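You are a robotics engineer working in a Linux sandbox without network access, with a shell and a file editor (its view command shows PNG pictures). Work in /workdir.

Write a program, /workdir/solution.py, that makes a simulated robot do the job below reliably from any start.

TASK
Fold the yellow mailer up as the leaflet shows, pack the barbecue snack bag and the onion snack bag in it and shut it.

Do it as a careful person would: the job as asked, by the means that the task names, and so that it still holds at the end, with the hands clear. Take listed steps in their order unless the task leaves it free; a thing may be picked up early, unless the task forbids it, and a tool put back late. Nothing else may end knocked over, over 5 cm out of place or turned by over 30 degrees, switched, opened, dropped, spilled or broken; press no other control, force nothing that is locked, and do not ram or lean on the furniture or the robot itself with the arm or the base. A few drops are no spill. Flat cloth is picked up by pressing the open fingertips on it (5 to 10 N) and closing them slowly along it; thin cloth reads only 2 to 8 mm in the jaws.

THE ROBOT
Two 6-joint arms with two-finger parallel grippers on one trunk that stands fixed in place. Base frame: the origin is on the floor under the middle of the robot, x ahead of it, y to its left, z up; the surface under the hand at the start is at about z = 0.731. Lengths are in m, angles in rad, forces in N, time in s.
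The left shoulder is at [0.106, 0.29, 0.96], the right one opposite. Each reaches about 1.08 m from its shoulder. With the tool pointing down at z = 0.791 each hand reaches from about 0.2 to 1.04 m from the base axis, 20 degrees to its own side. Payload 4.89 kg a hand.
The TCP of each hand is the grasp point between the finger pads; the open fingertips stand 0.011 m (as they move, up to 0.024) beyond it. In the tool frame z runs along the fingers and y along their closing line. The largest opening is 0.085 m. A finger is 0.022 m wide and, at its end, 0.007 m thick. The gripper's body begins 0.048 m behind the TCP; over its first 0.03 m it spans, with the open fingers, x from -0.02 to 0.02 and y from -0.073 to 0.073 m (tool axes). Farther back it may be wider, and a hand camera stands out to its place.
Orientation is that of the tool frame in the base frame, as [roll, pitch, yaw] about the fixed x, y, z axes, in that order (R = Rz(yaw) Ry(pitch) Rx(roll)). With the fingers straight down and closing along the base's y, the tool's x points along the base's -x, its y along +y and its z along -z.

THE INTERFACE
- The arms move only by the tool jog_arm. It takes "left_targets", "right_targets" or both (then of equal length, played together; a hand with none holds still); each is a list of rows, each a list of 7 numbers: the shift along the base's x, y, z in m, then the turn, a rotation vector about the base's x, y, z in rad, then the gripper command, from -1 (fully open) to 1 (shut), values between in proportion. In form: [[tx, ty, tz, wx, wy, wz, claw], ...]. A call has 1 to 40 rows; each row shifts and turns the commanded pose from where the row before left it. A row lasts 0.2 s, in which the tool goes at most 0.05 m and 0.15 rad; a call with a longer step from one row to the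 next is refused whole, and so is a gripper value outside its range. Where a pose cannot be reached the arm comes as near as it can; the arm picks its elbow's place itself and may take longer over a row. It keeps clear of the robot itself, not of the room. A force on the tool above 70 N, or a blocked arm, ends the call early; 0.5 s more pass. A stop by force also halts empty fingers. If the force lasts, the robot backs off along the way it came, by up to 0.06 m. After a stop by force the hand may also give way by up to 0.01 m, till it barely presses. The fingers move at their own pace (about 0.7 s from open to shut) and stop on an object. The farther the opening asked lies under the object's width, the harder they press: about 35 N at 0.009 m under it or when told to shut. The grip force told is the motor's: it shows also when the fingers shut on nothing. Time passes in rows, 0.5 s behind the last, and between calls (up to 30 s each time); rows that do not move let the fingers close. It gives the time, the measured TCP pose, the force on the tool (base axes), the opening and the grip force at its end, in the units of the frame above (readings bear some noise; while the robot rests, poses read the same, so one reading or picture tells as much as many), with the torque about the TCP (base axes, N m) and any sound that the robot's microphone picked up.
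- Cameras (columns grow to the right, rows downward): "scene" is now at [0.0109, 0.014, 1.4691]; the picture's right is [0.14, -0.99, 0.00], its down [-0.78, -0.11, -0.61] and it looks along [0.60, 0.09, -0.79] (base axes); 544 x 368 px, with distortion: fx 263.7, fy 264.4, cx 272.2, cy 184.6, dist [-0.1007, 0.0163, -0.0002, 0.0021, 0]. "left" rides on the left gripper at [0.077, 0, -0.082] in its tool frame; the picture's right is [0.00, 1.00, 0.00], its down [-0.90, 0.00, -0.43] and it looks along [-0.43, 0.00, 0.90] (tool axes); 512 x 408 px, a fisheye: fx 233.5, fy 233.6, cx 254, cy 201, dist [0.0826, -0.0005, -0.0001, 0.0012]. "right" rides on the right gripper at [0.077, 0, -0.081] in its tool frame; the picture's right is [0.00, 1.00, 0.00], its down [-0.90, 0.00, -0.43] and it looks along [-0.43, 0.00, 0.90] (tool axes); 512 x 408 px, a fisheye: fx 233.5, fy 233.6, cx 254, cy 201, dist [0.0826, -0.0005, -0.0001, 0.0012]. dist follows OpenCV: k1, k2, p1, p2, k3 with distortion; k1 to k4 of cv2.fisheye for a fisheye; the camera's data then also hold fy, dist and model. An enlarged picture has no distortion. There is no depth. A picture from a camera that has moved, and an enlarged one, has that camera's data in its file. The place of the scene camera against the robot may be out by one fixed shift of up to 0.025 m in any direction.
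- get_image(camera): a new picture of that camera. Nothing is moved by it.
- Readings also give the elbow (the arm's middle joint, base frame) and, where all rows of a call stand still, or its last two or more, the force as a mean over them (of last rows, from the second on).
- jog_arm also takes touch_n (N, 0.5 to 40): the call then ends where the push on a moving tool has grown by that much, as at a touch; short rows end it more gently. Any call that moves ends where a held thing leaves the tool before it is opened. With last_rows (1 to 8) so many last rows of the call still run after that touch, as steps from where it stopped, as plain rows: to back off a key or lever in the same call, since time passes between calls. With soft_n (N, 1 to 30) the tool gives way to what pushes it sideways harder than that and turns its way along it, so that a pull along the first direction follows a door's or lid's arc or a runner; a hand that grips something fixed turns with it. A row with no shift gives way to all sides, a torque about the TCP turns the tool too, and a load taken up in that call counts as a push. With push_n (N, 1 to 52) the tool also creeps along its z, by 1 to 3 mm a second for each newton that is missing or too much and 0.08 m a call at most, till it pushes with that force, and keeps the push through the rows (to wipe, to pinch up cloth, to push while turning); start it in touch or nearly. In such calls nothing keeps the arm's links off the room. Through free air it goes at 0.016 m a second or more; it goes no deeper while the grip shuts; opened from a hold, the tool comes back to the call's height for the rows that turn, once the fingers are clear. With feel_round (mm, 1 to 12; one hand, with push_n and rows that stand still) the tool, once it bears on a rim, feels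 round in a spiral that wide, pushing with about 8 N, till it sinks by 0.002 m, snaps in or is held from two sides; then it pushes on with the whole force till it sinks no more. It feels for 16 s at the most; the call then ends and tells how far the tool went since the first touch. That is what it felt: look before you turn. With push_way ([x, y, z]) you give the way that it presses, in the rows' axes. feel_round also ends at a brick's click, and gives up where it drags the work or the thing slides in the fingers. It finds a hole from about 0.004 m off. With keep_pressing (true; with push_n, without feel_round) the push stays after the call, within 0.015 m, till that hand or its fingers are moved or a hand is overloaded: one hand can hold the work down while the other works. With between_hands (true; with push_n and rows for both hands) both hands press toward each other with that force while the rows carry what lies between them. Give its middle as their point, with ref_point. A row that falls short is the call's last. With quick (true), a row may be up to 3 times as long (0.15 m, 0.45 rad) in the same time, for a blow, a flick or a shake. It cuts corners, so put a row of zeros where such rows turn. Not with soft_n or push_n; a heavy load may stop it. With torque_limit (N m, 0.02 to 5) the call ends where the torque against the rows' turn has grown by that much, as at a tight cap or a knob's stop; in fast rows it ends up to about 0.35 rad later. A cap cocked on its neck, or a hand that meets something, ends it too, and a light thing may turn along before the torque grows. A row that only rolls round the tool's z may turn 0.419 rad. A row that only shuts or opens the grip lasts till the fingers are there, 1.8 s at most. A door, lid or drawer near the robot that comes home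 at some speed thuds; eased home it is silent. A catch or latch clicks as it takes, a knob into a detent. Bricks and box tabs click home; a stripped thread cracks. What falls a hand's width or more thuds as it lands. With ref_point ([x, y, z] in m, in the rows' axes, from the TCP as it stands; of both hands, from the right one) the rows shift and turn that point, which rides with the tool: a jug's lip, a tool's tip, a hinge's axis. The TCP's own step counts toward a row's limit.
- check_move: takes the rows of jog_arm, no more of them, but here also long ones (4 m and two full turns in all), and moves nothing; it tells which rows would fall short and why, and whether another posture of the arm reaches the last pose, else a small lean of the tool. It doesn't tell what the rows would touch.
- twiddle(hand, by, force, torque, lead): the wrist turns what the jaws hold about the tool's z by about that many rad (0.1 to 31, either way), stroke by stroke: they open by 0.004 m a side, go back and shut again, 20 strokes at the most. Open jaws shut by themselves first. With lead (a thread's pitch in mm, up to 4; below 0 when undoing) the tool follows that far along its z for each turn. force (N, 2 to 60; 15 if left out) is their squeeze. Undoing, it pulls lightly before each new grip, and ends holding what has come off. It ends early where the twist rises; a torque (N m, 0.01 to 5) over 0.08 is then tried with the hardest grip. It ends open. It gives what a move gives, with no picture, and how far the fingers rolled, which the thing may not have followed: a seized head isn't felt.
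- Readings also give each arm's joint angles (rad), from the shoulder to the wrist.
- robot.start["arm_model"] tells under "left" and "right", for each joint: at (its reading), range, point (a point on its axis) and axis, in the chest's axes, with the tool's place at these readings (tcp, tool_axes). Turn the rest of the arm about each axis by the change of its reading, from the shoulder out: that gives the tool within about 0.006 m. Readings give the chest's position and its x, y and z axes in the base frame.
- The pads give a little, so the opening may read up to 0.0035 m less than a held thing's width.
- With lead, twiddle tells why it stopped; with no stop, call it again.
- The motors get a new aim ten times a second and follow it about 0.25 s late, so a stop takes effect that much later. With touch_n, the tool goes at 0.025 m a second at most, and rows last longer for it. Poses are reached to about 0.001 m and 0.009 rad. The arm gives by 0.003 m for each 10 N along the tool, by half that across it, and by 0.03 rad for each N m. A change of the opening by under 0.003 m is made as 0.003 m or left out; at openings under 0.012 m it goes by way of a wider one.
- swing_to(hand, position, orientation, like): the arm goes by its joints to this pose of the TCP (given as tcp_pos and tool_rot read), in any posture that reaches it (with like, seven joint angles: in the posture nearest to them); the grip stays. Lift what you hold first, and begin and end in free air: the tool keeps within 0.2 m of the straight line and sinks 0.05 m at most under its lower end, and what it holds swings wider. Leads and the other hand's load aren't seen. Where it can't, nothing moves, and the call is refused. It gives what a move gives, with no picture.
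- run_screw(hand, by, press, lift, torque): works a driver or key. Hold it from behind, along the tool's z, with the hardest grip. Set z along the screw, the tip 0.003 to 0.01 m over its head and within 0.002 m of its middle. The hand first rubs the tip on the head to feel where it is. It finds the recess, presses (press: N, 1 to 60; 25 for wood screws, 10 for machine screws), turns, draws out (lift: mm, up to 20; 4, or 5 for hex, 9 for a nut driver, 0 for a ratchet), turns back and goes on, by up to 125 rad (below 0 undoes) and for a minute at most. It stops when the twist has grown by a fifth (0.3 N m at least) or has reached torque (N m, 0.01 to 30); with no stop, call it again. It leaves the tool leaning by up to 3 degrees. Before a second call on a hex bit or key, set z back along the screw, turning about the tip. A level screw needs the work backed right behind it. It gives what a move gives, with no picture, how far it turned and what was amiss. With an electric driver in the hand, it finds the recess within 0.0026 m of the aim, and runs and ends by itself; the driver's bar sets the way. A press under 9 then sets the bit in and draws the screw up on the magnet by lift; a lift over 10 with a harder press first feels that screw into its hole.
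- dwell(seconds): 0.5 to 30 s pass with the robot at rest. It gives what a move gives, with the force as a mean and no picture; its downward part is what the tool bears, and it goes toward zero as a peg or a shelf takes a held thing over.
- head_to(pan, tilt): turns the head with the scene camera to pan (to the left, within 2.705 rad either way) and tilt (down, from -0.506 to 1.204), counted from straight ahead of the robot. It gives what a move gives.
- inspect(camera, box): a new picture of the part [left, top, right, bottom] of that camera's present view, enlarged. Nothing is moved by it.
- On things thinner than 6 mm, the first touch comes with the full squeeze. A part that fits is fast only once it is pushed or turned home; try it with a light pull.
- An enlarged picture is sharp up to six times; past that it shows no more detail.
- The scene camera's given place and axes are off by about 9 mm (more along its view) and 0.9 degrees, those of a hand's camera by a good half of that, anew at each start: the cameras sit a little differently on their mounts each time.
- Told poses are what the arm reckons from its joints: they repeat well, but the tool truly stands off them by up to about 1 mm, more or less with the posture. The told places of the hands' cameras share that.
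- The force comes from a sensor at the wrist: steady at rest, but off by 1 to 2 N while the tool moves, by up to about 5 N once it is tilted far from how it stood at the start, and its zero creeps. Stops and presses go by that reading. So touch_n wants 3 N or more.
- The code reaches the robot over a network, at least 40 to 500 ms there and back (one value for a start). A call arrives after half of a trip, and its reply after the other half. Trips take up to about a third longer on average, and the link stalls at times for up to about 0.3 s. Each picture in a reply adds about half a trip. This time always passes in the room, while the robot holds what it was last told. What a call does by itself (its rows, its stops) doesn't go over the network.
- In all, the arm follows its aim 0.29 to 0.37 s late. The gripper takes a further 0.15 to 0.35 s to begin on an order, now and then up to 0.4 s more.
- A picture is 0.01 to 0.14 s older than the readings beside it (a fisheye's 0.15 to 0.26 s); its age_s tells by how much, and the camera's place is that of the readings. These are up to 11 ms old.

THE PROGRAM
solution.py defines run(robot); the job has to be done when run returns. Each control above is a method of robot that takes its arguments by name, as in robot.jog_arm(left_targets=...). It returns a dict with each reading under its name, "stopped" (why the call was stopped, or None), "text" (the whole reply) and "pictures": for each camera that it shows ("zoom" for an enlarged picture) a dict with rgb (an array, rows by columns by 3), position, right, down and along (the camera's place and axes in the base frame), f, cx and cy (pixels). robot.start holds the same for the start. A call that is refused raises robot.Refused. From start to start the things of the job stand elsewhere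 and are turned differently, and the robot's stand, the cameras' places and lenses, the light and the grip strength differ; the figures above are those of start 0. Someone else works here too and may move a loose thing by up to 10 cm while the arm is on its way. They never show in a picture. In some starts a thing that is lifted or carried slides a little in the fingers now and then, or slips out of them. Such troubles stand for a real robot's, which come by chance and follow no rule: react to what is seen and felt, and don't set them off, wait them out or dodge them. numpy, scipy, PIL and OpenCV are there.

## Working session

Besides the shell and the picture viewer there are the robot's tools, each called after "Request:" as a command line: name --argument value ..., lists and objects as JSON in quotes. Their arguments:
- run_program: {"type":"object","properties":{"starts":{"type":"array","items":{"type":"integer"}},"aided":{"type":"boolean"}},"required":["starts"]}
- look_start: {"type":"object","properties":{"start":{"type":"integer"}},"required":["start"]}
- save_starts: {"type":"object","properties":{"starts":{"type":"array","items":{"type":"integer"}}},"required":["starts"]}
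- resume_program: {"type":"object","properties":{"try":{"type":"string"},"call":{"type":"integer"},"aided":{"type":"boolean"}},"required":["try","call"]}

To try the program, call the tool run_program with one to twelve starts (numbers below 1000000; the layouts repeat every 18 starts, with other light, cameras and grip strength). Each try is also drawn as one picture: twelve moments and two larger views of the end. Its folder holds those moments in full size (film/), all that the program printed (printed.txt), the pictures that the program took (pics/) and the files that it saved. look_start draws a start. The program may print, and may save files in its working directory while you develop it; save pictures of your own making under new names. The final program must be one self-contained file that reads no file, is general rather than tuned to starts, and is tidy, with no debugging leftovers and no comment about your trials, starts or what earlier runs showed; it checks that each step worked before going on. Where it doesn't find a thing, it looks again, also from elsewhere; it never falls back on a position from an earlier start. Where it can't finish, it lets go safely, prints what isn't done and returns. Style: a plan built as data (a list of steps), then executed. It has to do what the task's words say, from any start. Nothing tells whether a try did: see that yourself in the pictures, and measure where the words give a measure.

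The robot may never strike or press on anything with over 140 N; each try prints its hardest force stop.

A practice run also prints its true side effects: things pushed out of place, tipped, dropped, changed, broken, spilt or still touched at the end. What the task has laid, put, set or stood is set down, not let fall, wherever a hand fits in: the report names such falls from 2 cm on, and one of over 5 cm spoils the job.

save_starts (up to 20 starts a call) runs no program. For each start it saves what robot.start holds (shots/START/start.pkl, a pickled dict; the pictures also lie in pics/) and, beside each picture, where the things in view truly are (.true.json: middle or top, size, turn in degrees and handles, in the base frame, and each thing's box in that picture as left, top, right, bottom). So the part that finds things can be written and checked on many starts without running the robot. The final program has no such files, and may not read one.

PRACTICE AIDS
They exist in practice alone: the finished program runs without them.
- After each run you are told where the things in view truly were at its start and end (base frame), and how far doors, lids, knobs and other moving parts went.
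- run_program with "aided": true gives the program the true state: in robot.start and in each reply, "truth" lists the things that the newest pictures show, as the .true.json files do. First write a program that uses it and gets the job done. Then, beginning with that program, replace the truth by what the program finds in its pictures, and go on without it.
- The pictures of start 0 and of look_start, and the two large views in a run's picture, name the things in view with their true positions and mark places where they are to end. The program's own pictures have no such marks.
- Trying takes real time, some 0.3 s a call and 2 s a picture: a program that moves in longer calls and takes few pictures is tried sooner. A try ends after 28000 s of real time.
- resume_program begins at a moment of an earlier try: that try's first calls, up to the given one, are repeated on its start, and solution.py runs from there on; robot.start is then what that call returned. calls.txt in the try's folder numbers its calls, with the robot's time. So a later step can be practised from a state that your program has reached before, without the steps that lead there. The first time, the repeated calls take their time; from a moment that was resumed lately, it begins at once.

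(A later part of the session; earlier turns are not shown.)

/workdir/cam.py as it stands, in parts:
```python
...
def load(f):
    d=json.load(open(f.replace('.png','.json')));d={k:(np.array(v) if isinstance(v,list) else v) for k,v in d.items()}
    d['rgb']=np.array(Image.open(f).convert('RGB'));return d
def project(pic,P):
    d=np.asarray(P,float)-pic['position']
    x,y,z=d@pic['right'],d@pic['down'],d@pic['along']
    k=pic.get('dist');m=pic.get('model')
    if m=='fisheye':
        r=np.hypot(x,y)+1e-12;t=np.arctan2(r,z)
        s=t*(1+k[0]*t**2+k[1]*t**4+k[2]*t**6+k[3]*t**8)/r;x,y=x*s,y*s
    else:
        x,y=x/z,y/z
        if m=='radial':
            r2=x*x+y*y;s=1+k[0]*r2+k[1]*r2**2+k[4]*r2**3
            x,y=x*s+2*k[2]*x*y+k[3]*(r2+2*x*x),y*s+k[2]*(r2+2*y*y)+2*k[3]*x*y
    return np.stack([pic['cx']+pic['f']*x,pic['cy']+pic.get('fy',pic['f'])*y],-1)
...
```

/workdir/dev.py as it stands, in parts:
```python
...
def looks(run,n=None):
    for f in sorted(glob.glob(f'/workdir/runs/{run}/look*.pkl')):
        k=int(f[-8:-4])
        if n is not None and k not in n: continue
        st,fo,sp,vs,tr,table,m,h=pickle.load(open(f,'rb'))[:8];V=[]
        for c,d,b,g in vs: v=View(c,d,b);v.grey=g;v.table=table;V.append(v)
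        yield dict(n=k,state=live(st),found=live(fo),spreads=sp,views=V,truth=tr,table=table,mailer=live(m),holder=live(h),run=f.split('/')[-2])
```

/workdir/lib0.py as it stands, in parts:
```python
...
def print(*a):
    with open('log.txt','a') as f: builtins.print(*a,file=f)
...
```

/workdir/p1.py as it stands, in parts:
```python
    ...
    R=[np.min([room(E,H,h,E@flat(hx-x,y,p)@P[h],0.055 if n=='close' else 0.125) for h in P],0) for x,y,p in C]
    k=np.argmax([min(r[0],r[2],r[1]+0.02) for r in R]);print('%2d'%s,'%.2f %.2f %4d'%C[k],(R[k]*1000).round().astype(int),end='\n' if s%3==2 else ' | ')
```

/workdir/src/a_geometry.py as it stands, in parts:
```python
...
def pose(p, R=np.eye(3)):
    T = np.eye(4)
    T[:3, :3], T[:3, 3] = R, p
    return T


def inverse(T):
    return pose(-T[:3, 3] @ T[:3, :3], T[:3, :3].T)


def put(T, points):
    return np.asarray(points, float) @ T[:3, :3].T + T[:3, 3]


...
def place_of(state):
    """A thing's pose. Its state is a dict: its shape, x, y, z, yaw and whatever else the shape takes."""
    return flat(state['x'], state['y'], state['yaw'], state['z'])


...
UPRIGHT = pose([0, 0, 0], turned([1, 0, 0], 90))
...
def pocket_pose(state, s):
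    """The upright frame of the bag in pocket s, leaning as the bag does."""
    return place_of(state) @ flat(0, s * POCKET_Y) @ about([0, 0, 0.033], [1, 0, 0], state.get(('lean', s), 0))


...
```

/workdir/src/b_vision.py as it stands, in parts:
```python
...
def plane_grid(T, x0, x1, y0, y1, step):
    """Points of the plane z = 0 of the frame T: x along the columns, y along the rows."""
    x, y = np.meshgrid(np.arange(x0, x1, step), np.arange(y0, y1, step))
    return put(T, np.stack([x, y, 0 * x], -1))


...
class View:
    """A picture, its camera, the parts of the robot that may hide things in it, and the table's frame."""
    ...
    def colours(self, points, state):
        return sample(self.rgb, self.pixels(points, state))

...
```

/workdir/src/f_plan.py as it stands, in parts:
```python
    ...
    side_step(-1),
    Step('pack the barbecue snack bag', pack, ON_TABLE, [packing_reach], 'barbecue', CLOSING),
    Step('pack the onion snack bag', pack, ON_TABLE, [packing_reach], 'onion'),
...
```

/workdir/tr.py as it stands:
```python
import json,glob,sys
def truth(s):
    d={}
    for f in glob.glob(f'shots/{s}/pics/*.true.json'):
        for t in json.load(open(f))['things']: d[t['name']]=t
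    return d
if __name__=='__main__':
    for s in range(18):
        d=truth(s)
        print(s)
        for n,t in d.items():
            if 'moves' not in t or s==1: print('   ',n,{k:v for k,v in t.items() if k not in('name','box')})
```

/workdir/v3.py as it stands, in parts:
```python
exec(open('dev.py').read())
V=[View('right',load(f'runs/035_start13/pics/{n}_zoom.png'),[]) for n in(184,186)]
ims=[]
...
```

View /workdir/runs/080_start202/film.png

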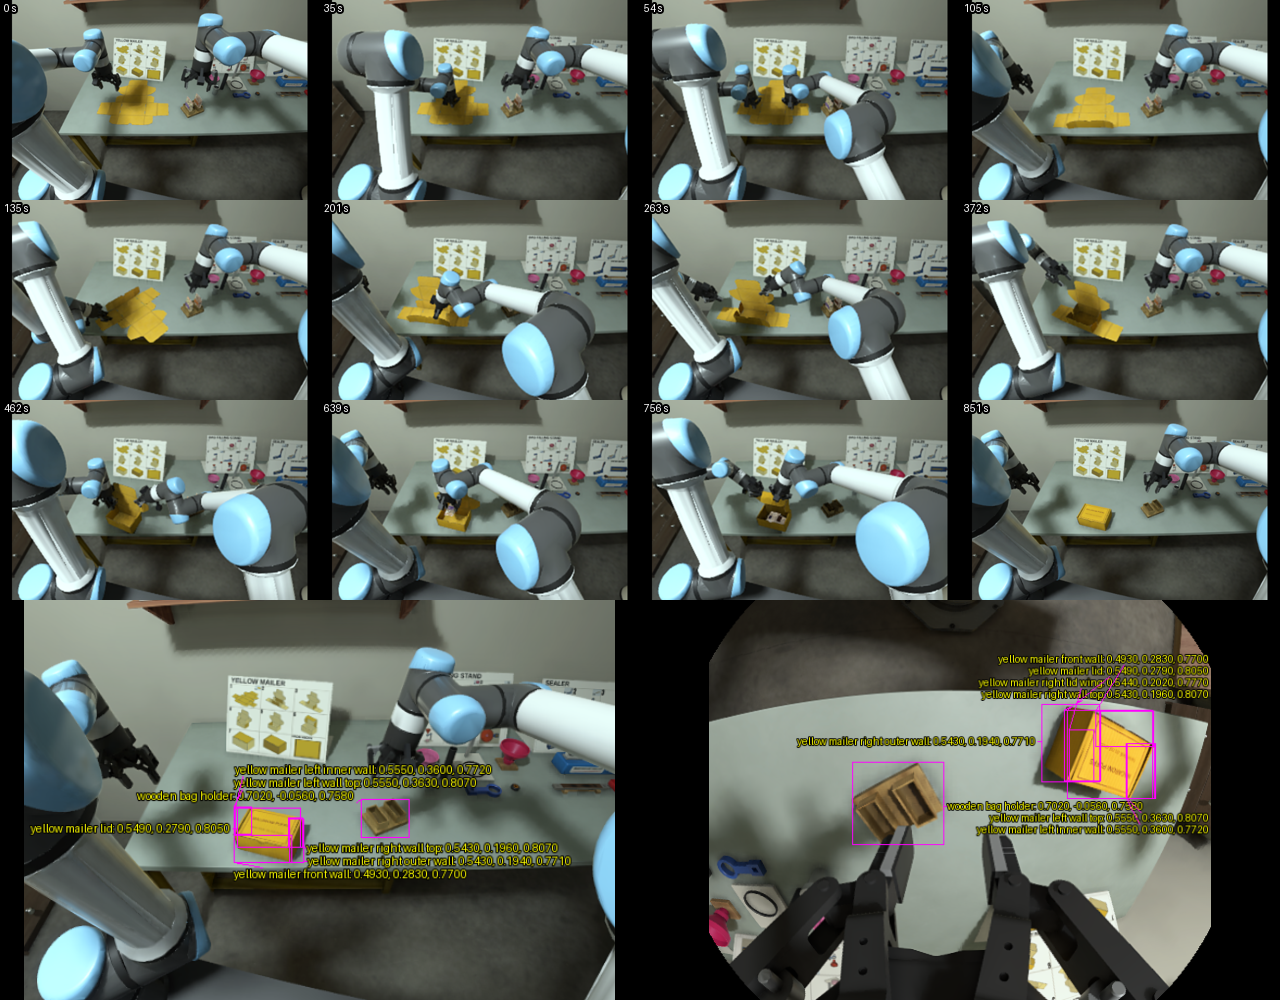

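```bash
cd /workdir && cat > inbox.py <<'E'
import sys,glob,numpy as np,cv2
from PIL import Image
def tile(fs,cols,out,k):
    ims=[]
    for f in fs:
        i=cv2.resize(np.array(Image.open(f).convert('RGB')),(int(512*k),int(408*k)),interpolation=cv2.INTER_AREA)
        cv2.putText(i,f.split('start')[1].replace('/pics/',':')[:7],(2,14),0,0.5,(0,255,255),1);ims.append(i)
    while len(ims)%cols: ims.append(ims[0]*0)
    Image.fromarray(np.vstack([np.hstack(ims[i:i+cols]) for i in range(0,len(ims),cols)])).save(out)
if __name__=='__main__':
    tile([sorted(glob.glob(d+'/pics/*right.png'))[-5] for d in sorted(glob.glob(f'runs/{sys.argv[1]}_*'))],4,'pics/inbox.png',0.62)
E
python3 inbox.py 080; python3 - <<'E'
from inbox import *
tile([f'runs/080_start201/pics/{n}_right.png' for n in (369,375,390,395,398,407)]+[f'runs/080_start202/pics/{n}_right.png' for n in (291,304,314,319,332,336,349,353,377,387,393,407)],6,'pics/m.png',0.46)
E
```

```text
(no output)
```

View /workdir/pics/inbox.png

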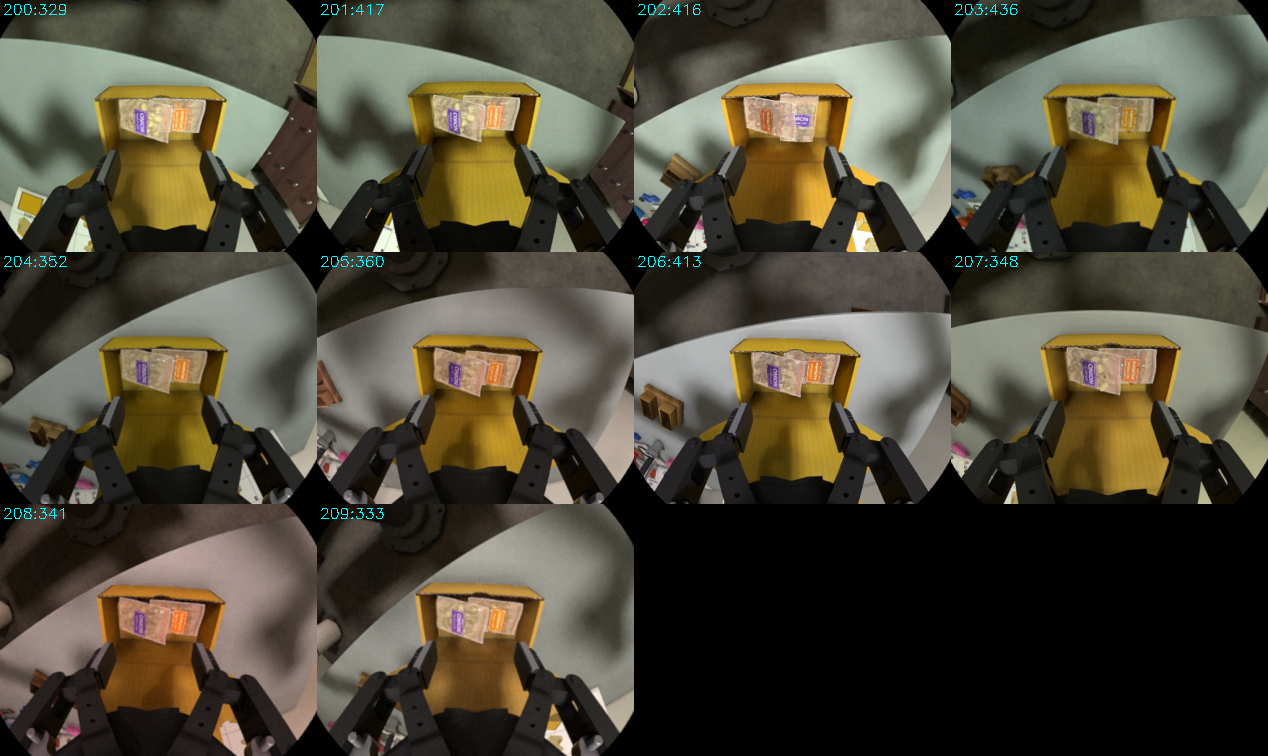

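View /workdir/pics/m.png

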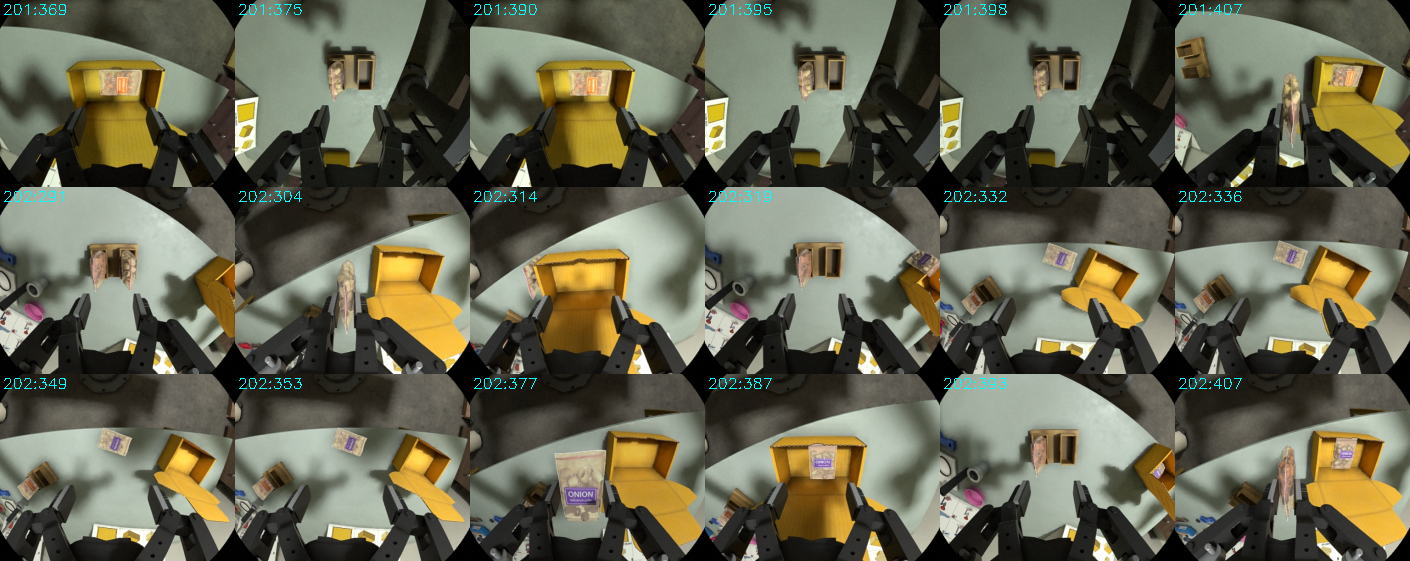

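```bash
cd /workdir && for s in 203 206; do ls runs/080_start$s/pics | grep png | grep -v left | tr '\n' ' ' | sed 's/_scene.png/s/g; s/_right.png/R/g; s/_zoom.png/z/g' | cut -c1-520; echo; done; cat cam.py | head -20; python3 - <<'E'
from inbox import *
import json
# first holder picture of each try
out=[]
for d in sorted(glob.glob('runs/080_*')):
    for f in sorted(glob.glob(d+'/pics/*right.json'))[8:]:
        j=json.load(open(f))
        if abs(j['along'][2]+0.902)<0.01 and j['position'][2]<1.06: out.append(f.replace('json','png'));break
print(out)
ims=[cv2.resize(np.array(Image.open(f).convert('RGB'))[100:260,170:340],None,fx=1.6,fy=1.6,interpolation=cv2.INTER_CUBIC) for f in out]
Image.fromarray(np.vstack([np.hstack(ims[:5]),np.hstack(ims[5:])])).save('pics/m.png')
E
```

```text
000R 000s 001s 005R 007R 010R 027z 028z 029s 030z 034z 046z 048z 060z 062z 068z 079z 081R 085z 096z 098z 103z 113z 115R 119z 127z 129z 135z 144z 146R 150z 155z 166z 168R 171z 179z 181z 187z 196z 198R 201z 207z 217z 219R 222z 228z 253z 255R 259z 266z 268z 276z 278z 286z 288z 295z 297z 305z 307z 314z 317z 324z 327z 329R 331z 339z 341z 346z 369z 371R 375z 382z 386z 387R 397z 398R 407z 408R 413z 414R 426z 427R 435z 436R 439z 444z 453z 455R 458z 463z 471z 473R 476z 480z 489z 491R 495z 500z 510z 512R 

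000R 000s 001s 005R 008R 010R 028z 029z 030s 031z 035z 046z 049z 061z 063z 070z 081z 083R 087z 096z 098z 104z 117z 119R 124z 126R 128z 136z 138z 144z 154z 156R 160z 168z 170z 176z 186z 188R 192z 197z 206z 208R 212z 219z 221z 227z 236z 238R 241z 249z 251z 256z 265z 267R 270z 278z 280z 285z 311z 313R 316z 322z 347z 349R 352z 359z 363z 364R 375z 376R 384z 385R 391z 392R 402z 403R 412z 413R 416z 421z 430z 432R 435z 441z 449z 452R 455z 459z 467z 469R 473z 478z 488z 490R 

import numpy as np, json, cv2
from PIL import Image
def load(f):
    d=json.load(open(f.replace('.png','.json')));d={k:(np.array(v) if isinstance(v,list) else v) for k,v in d.items()}
    d['rgb']=np.array(Image.open(f).convert('RGB'));return d
def project(pic,P):
    d=np.asarray(P,float)-pic['position']
    x,y,z=d@pic['right'],d@pic['down'],d@pic['along']
    k=pic.get('dist');m=pic.get('model')
    if m=='fisheye':
        r=np.hypot(x,y)+1e-12;t=np.arctan2(r,z)
        s=t*(1+k[0]*t**2+k[1]*t**4+k[2]*t**6+k[3]*t**8)/r;x,y=x*s,y*s
    else:
        x,y=x/z,y/z
        if m=='radial':
            r2=x*x+y*y;s=1+k[0]*r2+k[1]*r2**2+k[4]*r2**3
            x,y=x*s+2*k[2]*x*y+k[3]*(r2+2*x*x),y*s+k[2]*(r2+2*y*y)+2*k[3]*x*y
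    return np.stack([pic['cx']+pic['f']*x,pic['cy']+pic.get('fy',pic['f'])*y],-1)
def rectify(pic,M,x0,x1,y0,y1,res=0.0005,z=0.0):
    X,Y=np.meshgrid(np.arange(x0,x1,res),np.arange(y1,y0,-res))
['runs/080_start200/pics/282_right.png', 'runs/080_start201/pics/350_right.png', 'runs/080_start202/pics/291_right.png', 'runs/080_start203/pics/387_right.png', 'runs/080_start204/pics/296_right.png', 'runs/080_start205/pics/310_right.png', 'runs/080_start206/pics/364_right.png', 'runs/080_start207/pics/299_right.png', 'runs/080_start208/pics/291_right.png', 'runs/080_start209/pics/281_right.png']
```

View /workdir/pics/m.png

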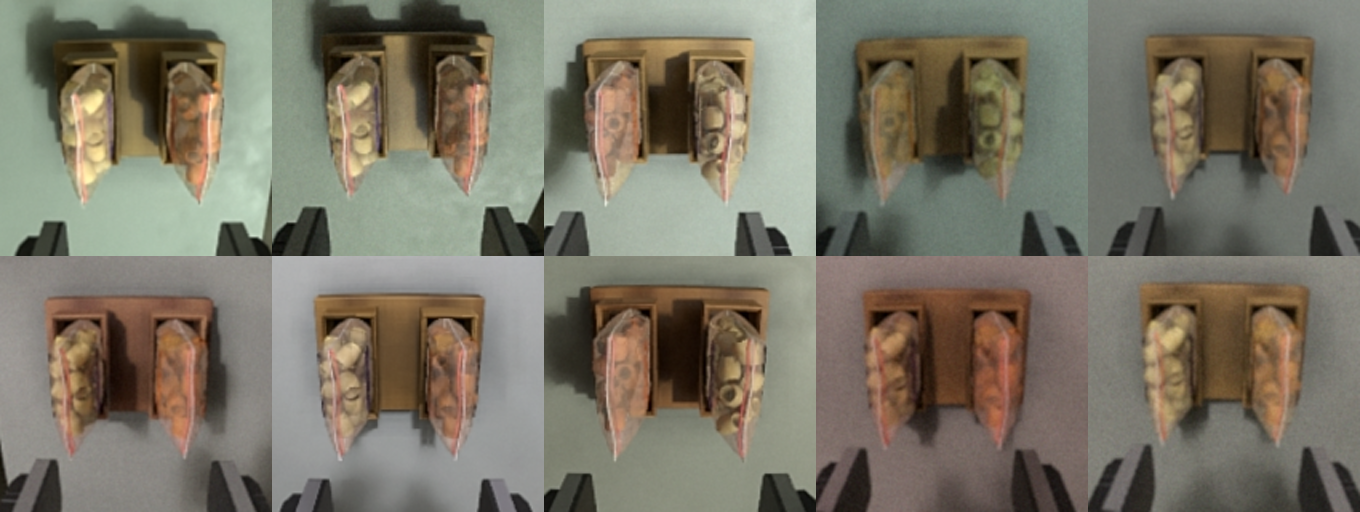

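```bash
cd /workdir && cat > t14.py <<'E'
exec(open('dev.py').read())
def old(v,h,s):
    r,g,b=np.moveaxis(np.log(v.colours(plane_grid(pocket_pose(h,s)@UPRIGHT,-0.024,0.025,0.06,0.095,0.002),h)+6),-1,0);return np.mean(3*r-2*g-b)
def new(v,h,s,z=0.075):
    r,g,b=np.moveaxis(np.log(v.colours(plane_grid(pocket_pose(h,s)@pose([0,0,z]),-0.022,0.023,-0.009,0.0095,0.001),h)+6),-1,0);return np.median(r-g)
for L in looks('0[567]*'):
    h=L['found']
    if h and h['shape'] is holder_shape and len(h['filled'])==2 and len(L['views'])==2 and 'barbecue snack bag' in L['truth']:
        s=int(np.sign(put(inverse(place_of(h)),L['truth']['barbecue snack bag']['centre'])[1]));v=L['views'][1]
        print(L['run'][9:],'%.2f %.2f'%(old(v,h,s)-old(v,h,-s),new(v,h,s)-new(v,h,-s)),end=' | ')
print()
for n,p,x,y,z,yaw,bx,by in [(200,282,.554,-.392,.729,-105,.522,-.384),(201,350,.631,-.312,.724,-88,.598,-.313),(202,291,.702,-.056,.735,37,.721,-.083),(203,387,.711,-.052,.721,5,.714,-.085),(204,296,.662,-.245,.736,139,.683,-.22),(205,310,.477,-.143,.724,85,.51,-.145),(206,364,.655,-.185,.732,135,.678,-.162),(207,299,.708,-.265,.727,33,.726,-.293),(208,291,.653,-.194,.738,123,.681,-.176),(209,281,.617,-.149,.724,136,.64,-.125)]:
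    v=View('right',load(f'runs/080_start{n}/pics/{p}_right.png'),np.zeros((0,4)));h=dict(x=x,y=y,z=z,yaw=yaw);s=int(np.sign(put(inverse(place_of(h)),[bx,by,0])[1]))
    print(n,'%.2f %.2f'%(old(v,h,s)-old(v,h,-s),new(v,h,s)-new(v,h,-s)),end=' | ')
E
python3 t14.py; python3 - <<'E'
from inbox import *
tile([f'runs/080_start203/pics/{n}_zoom.png' for n in (253,266,276,286,295,305,314,324,339)]+[f'runs/080_start206/pics/{n}.png' for n in ('081_zoom','117_zoom','118_left','119_right','154_zoom')]+[f'runs/080_start201/pics/{n}.png' for n in ('117_zoom','118_left','119_right','155_zoom')],6,'pics/m.png',0.46)
E
```

```text
18 0.22 0.11 | 25 0.29 0.10 | 27 0.05 0.06 | 29 0.40 0.13 | 30 0.09 0.06 | 39 0.33 0.11 | 39 0.30 0.10 | 39 0.33 0.11 | 39 0.32 0.11 | 39 0.16 0.05 | 39 0.34 0.11 | 113 0.08 0.12 | 117 0.07 0.07 | 28 0.28 0.13 | 33 0.60 0.19 | 34 0.35 0.16 | 38 0.46 0.14 | 36 0.02 0.12 | 42 0.44 0.17 | 44 0.37 0.14 | 49 0.23 0.08 | 50 0.28 0.11 | 53 0.36 0.16 | 55 0.39 0.13 | 58 0.15 0.07 | 
200 0.48 0.16 | 201 0.29 0.13 | 202 0.04 0.09 | 203 0.17 0.10 | 204 0.53 0.15 | 205 0.16 0.12 | 206 0.36 0.15 | 207 0.07 0.04 | 208 0.33 0.15 | 209 0.39 0.14 | 
```

View /workdir/pics/m.png

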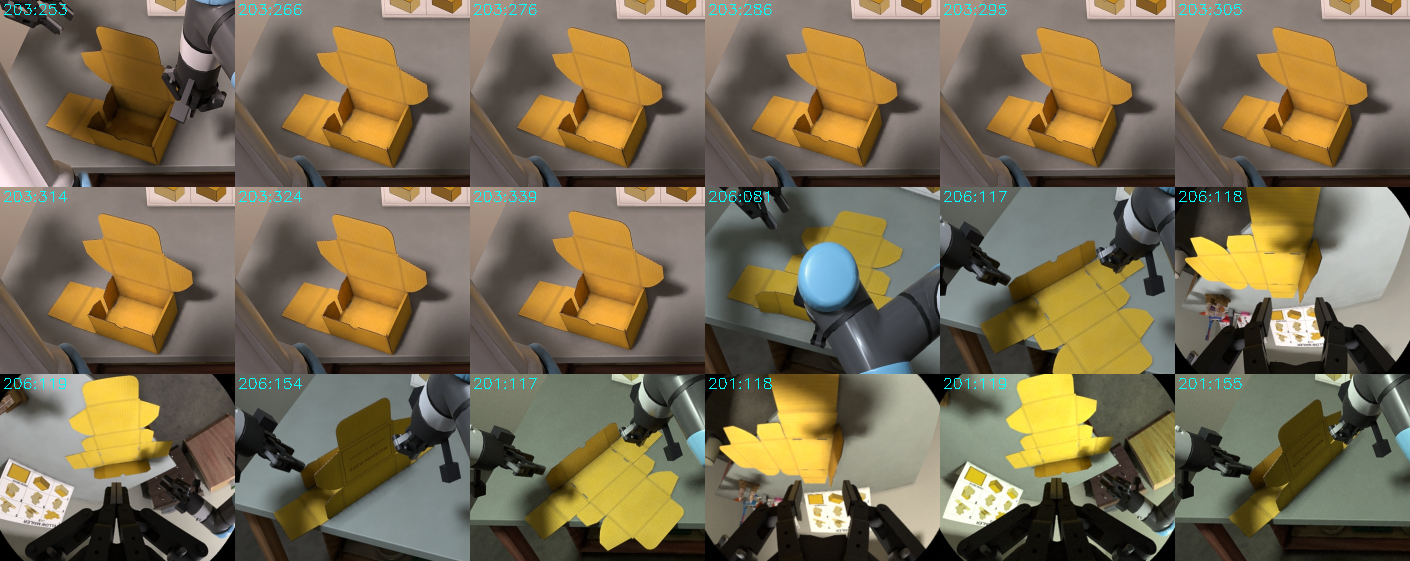

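```bash
cd /workdir && python3 - <<'E'
from inbox import *
tile([f'runs/080_start206/pics/{n}.png' for n in ('096_zoom','104_zoom','117_zoom','124_zoom','136_zoom','144_zoom')]+[f'runs/080_start201/pics/{n}.png' for n in ('097_zoom','105_zoom','117_zoom','124_zoom','136_zoom','145_zoom')],4,'pics/m.png',0.66)
E
sed -n '90,112p' runs/080_start206/calls.txt | tr '\n' ';'
```

```text
90 215.2 s dwell;91 215.6 s inspect;92 216.1 s get_image;93 216.6 s get_image;94 222.1 s jog_arm;95 225.4 s jog_arm;96 226.8 s dwell;97 227.1 s inspect;98 227.6 s get_image;99 228.1 s get_image;100 234.9 s jog_arm;101 235.3 s inspect;102 237.0 s jog_arm;103 239.2 s jog_arm;104 240.9 s jog_arm;105 242.8 s jog_arm;106 244.2 s jog_arm;107 247.9 s jog_arm;108 248.3 s inspect;109 251.3 s jog_arm;110 251.6 s inspect;111 253.4 s jog_arm;112 255.0 s jog_arm;
```

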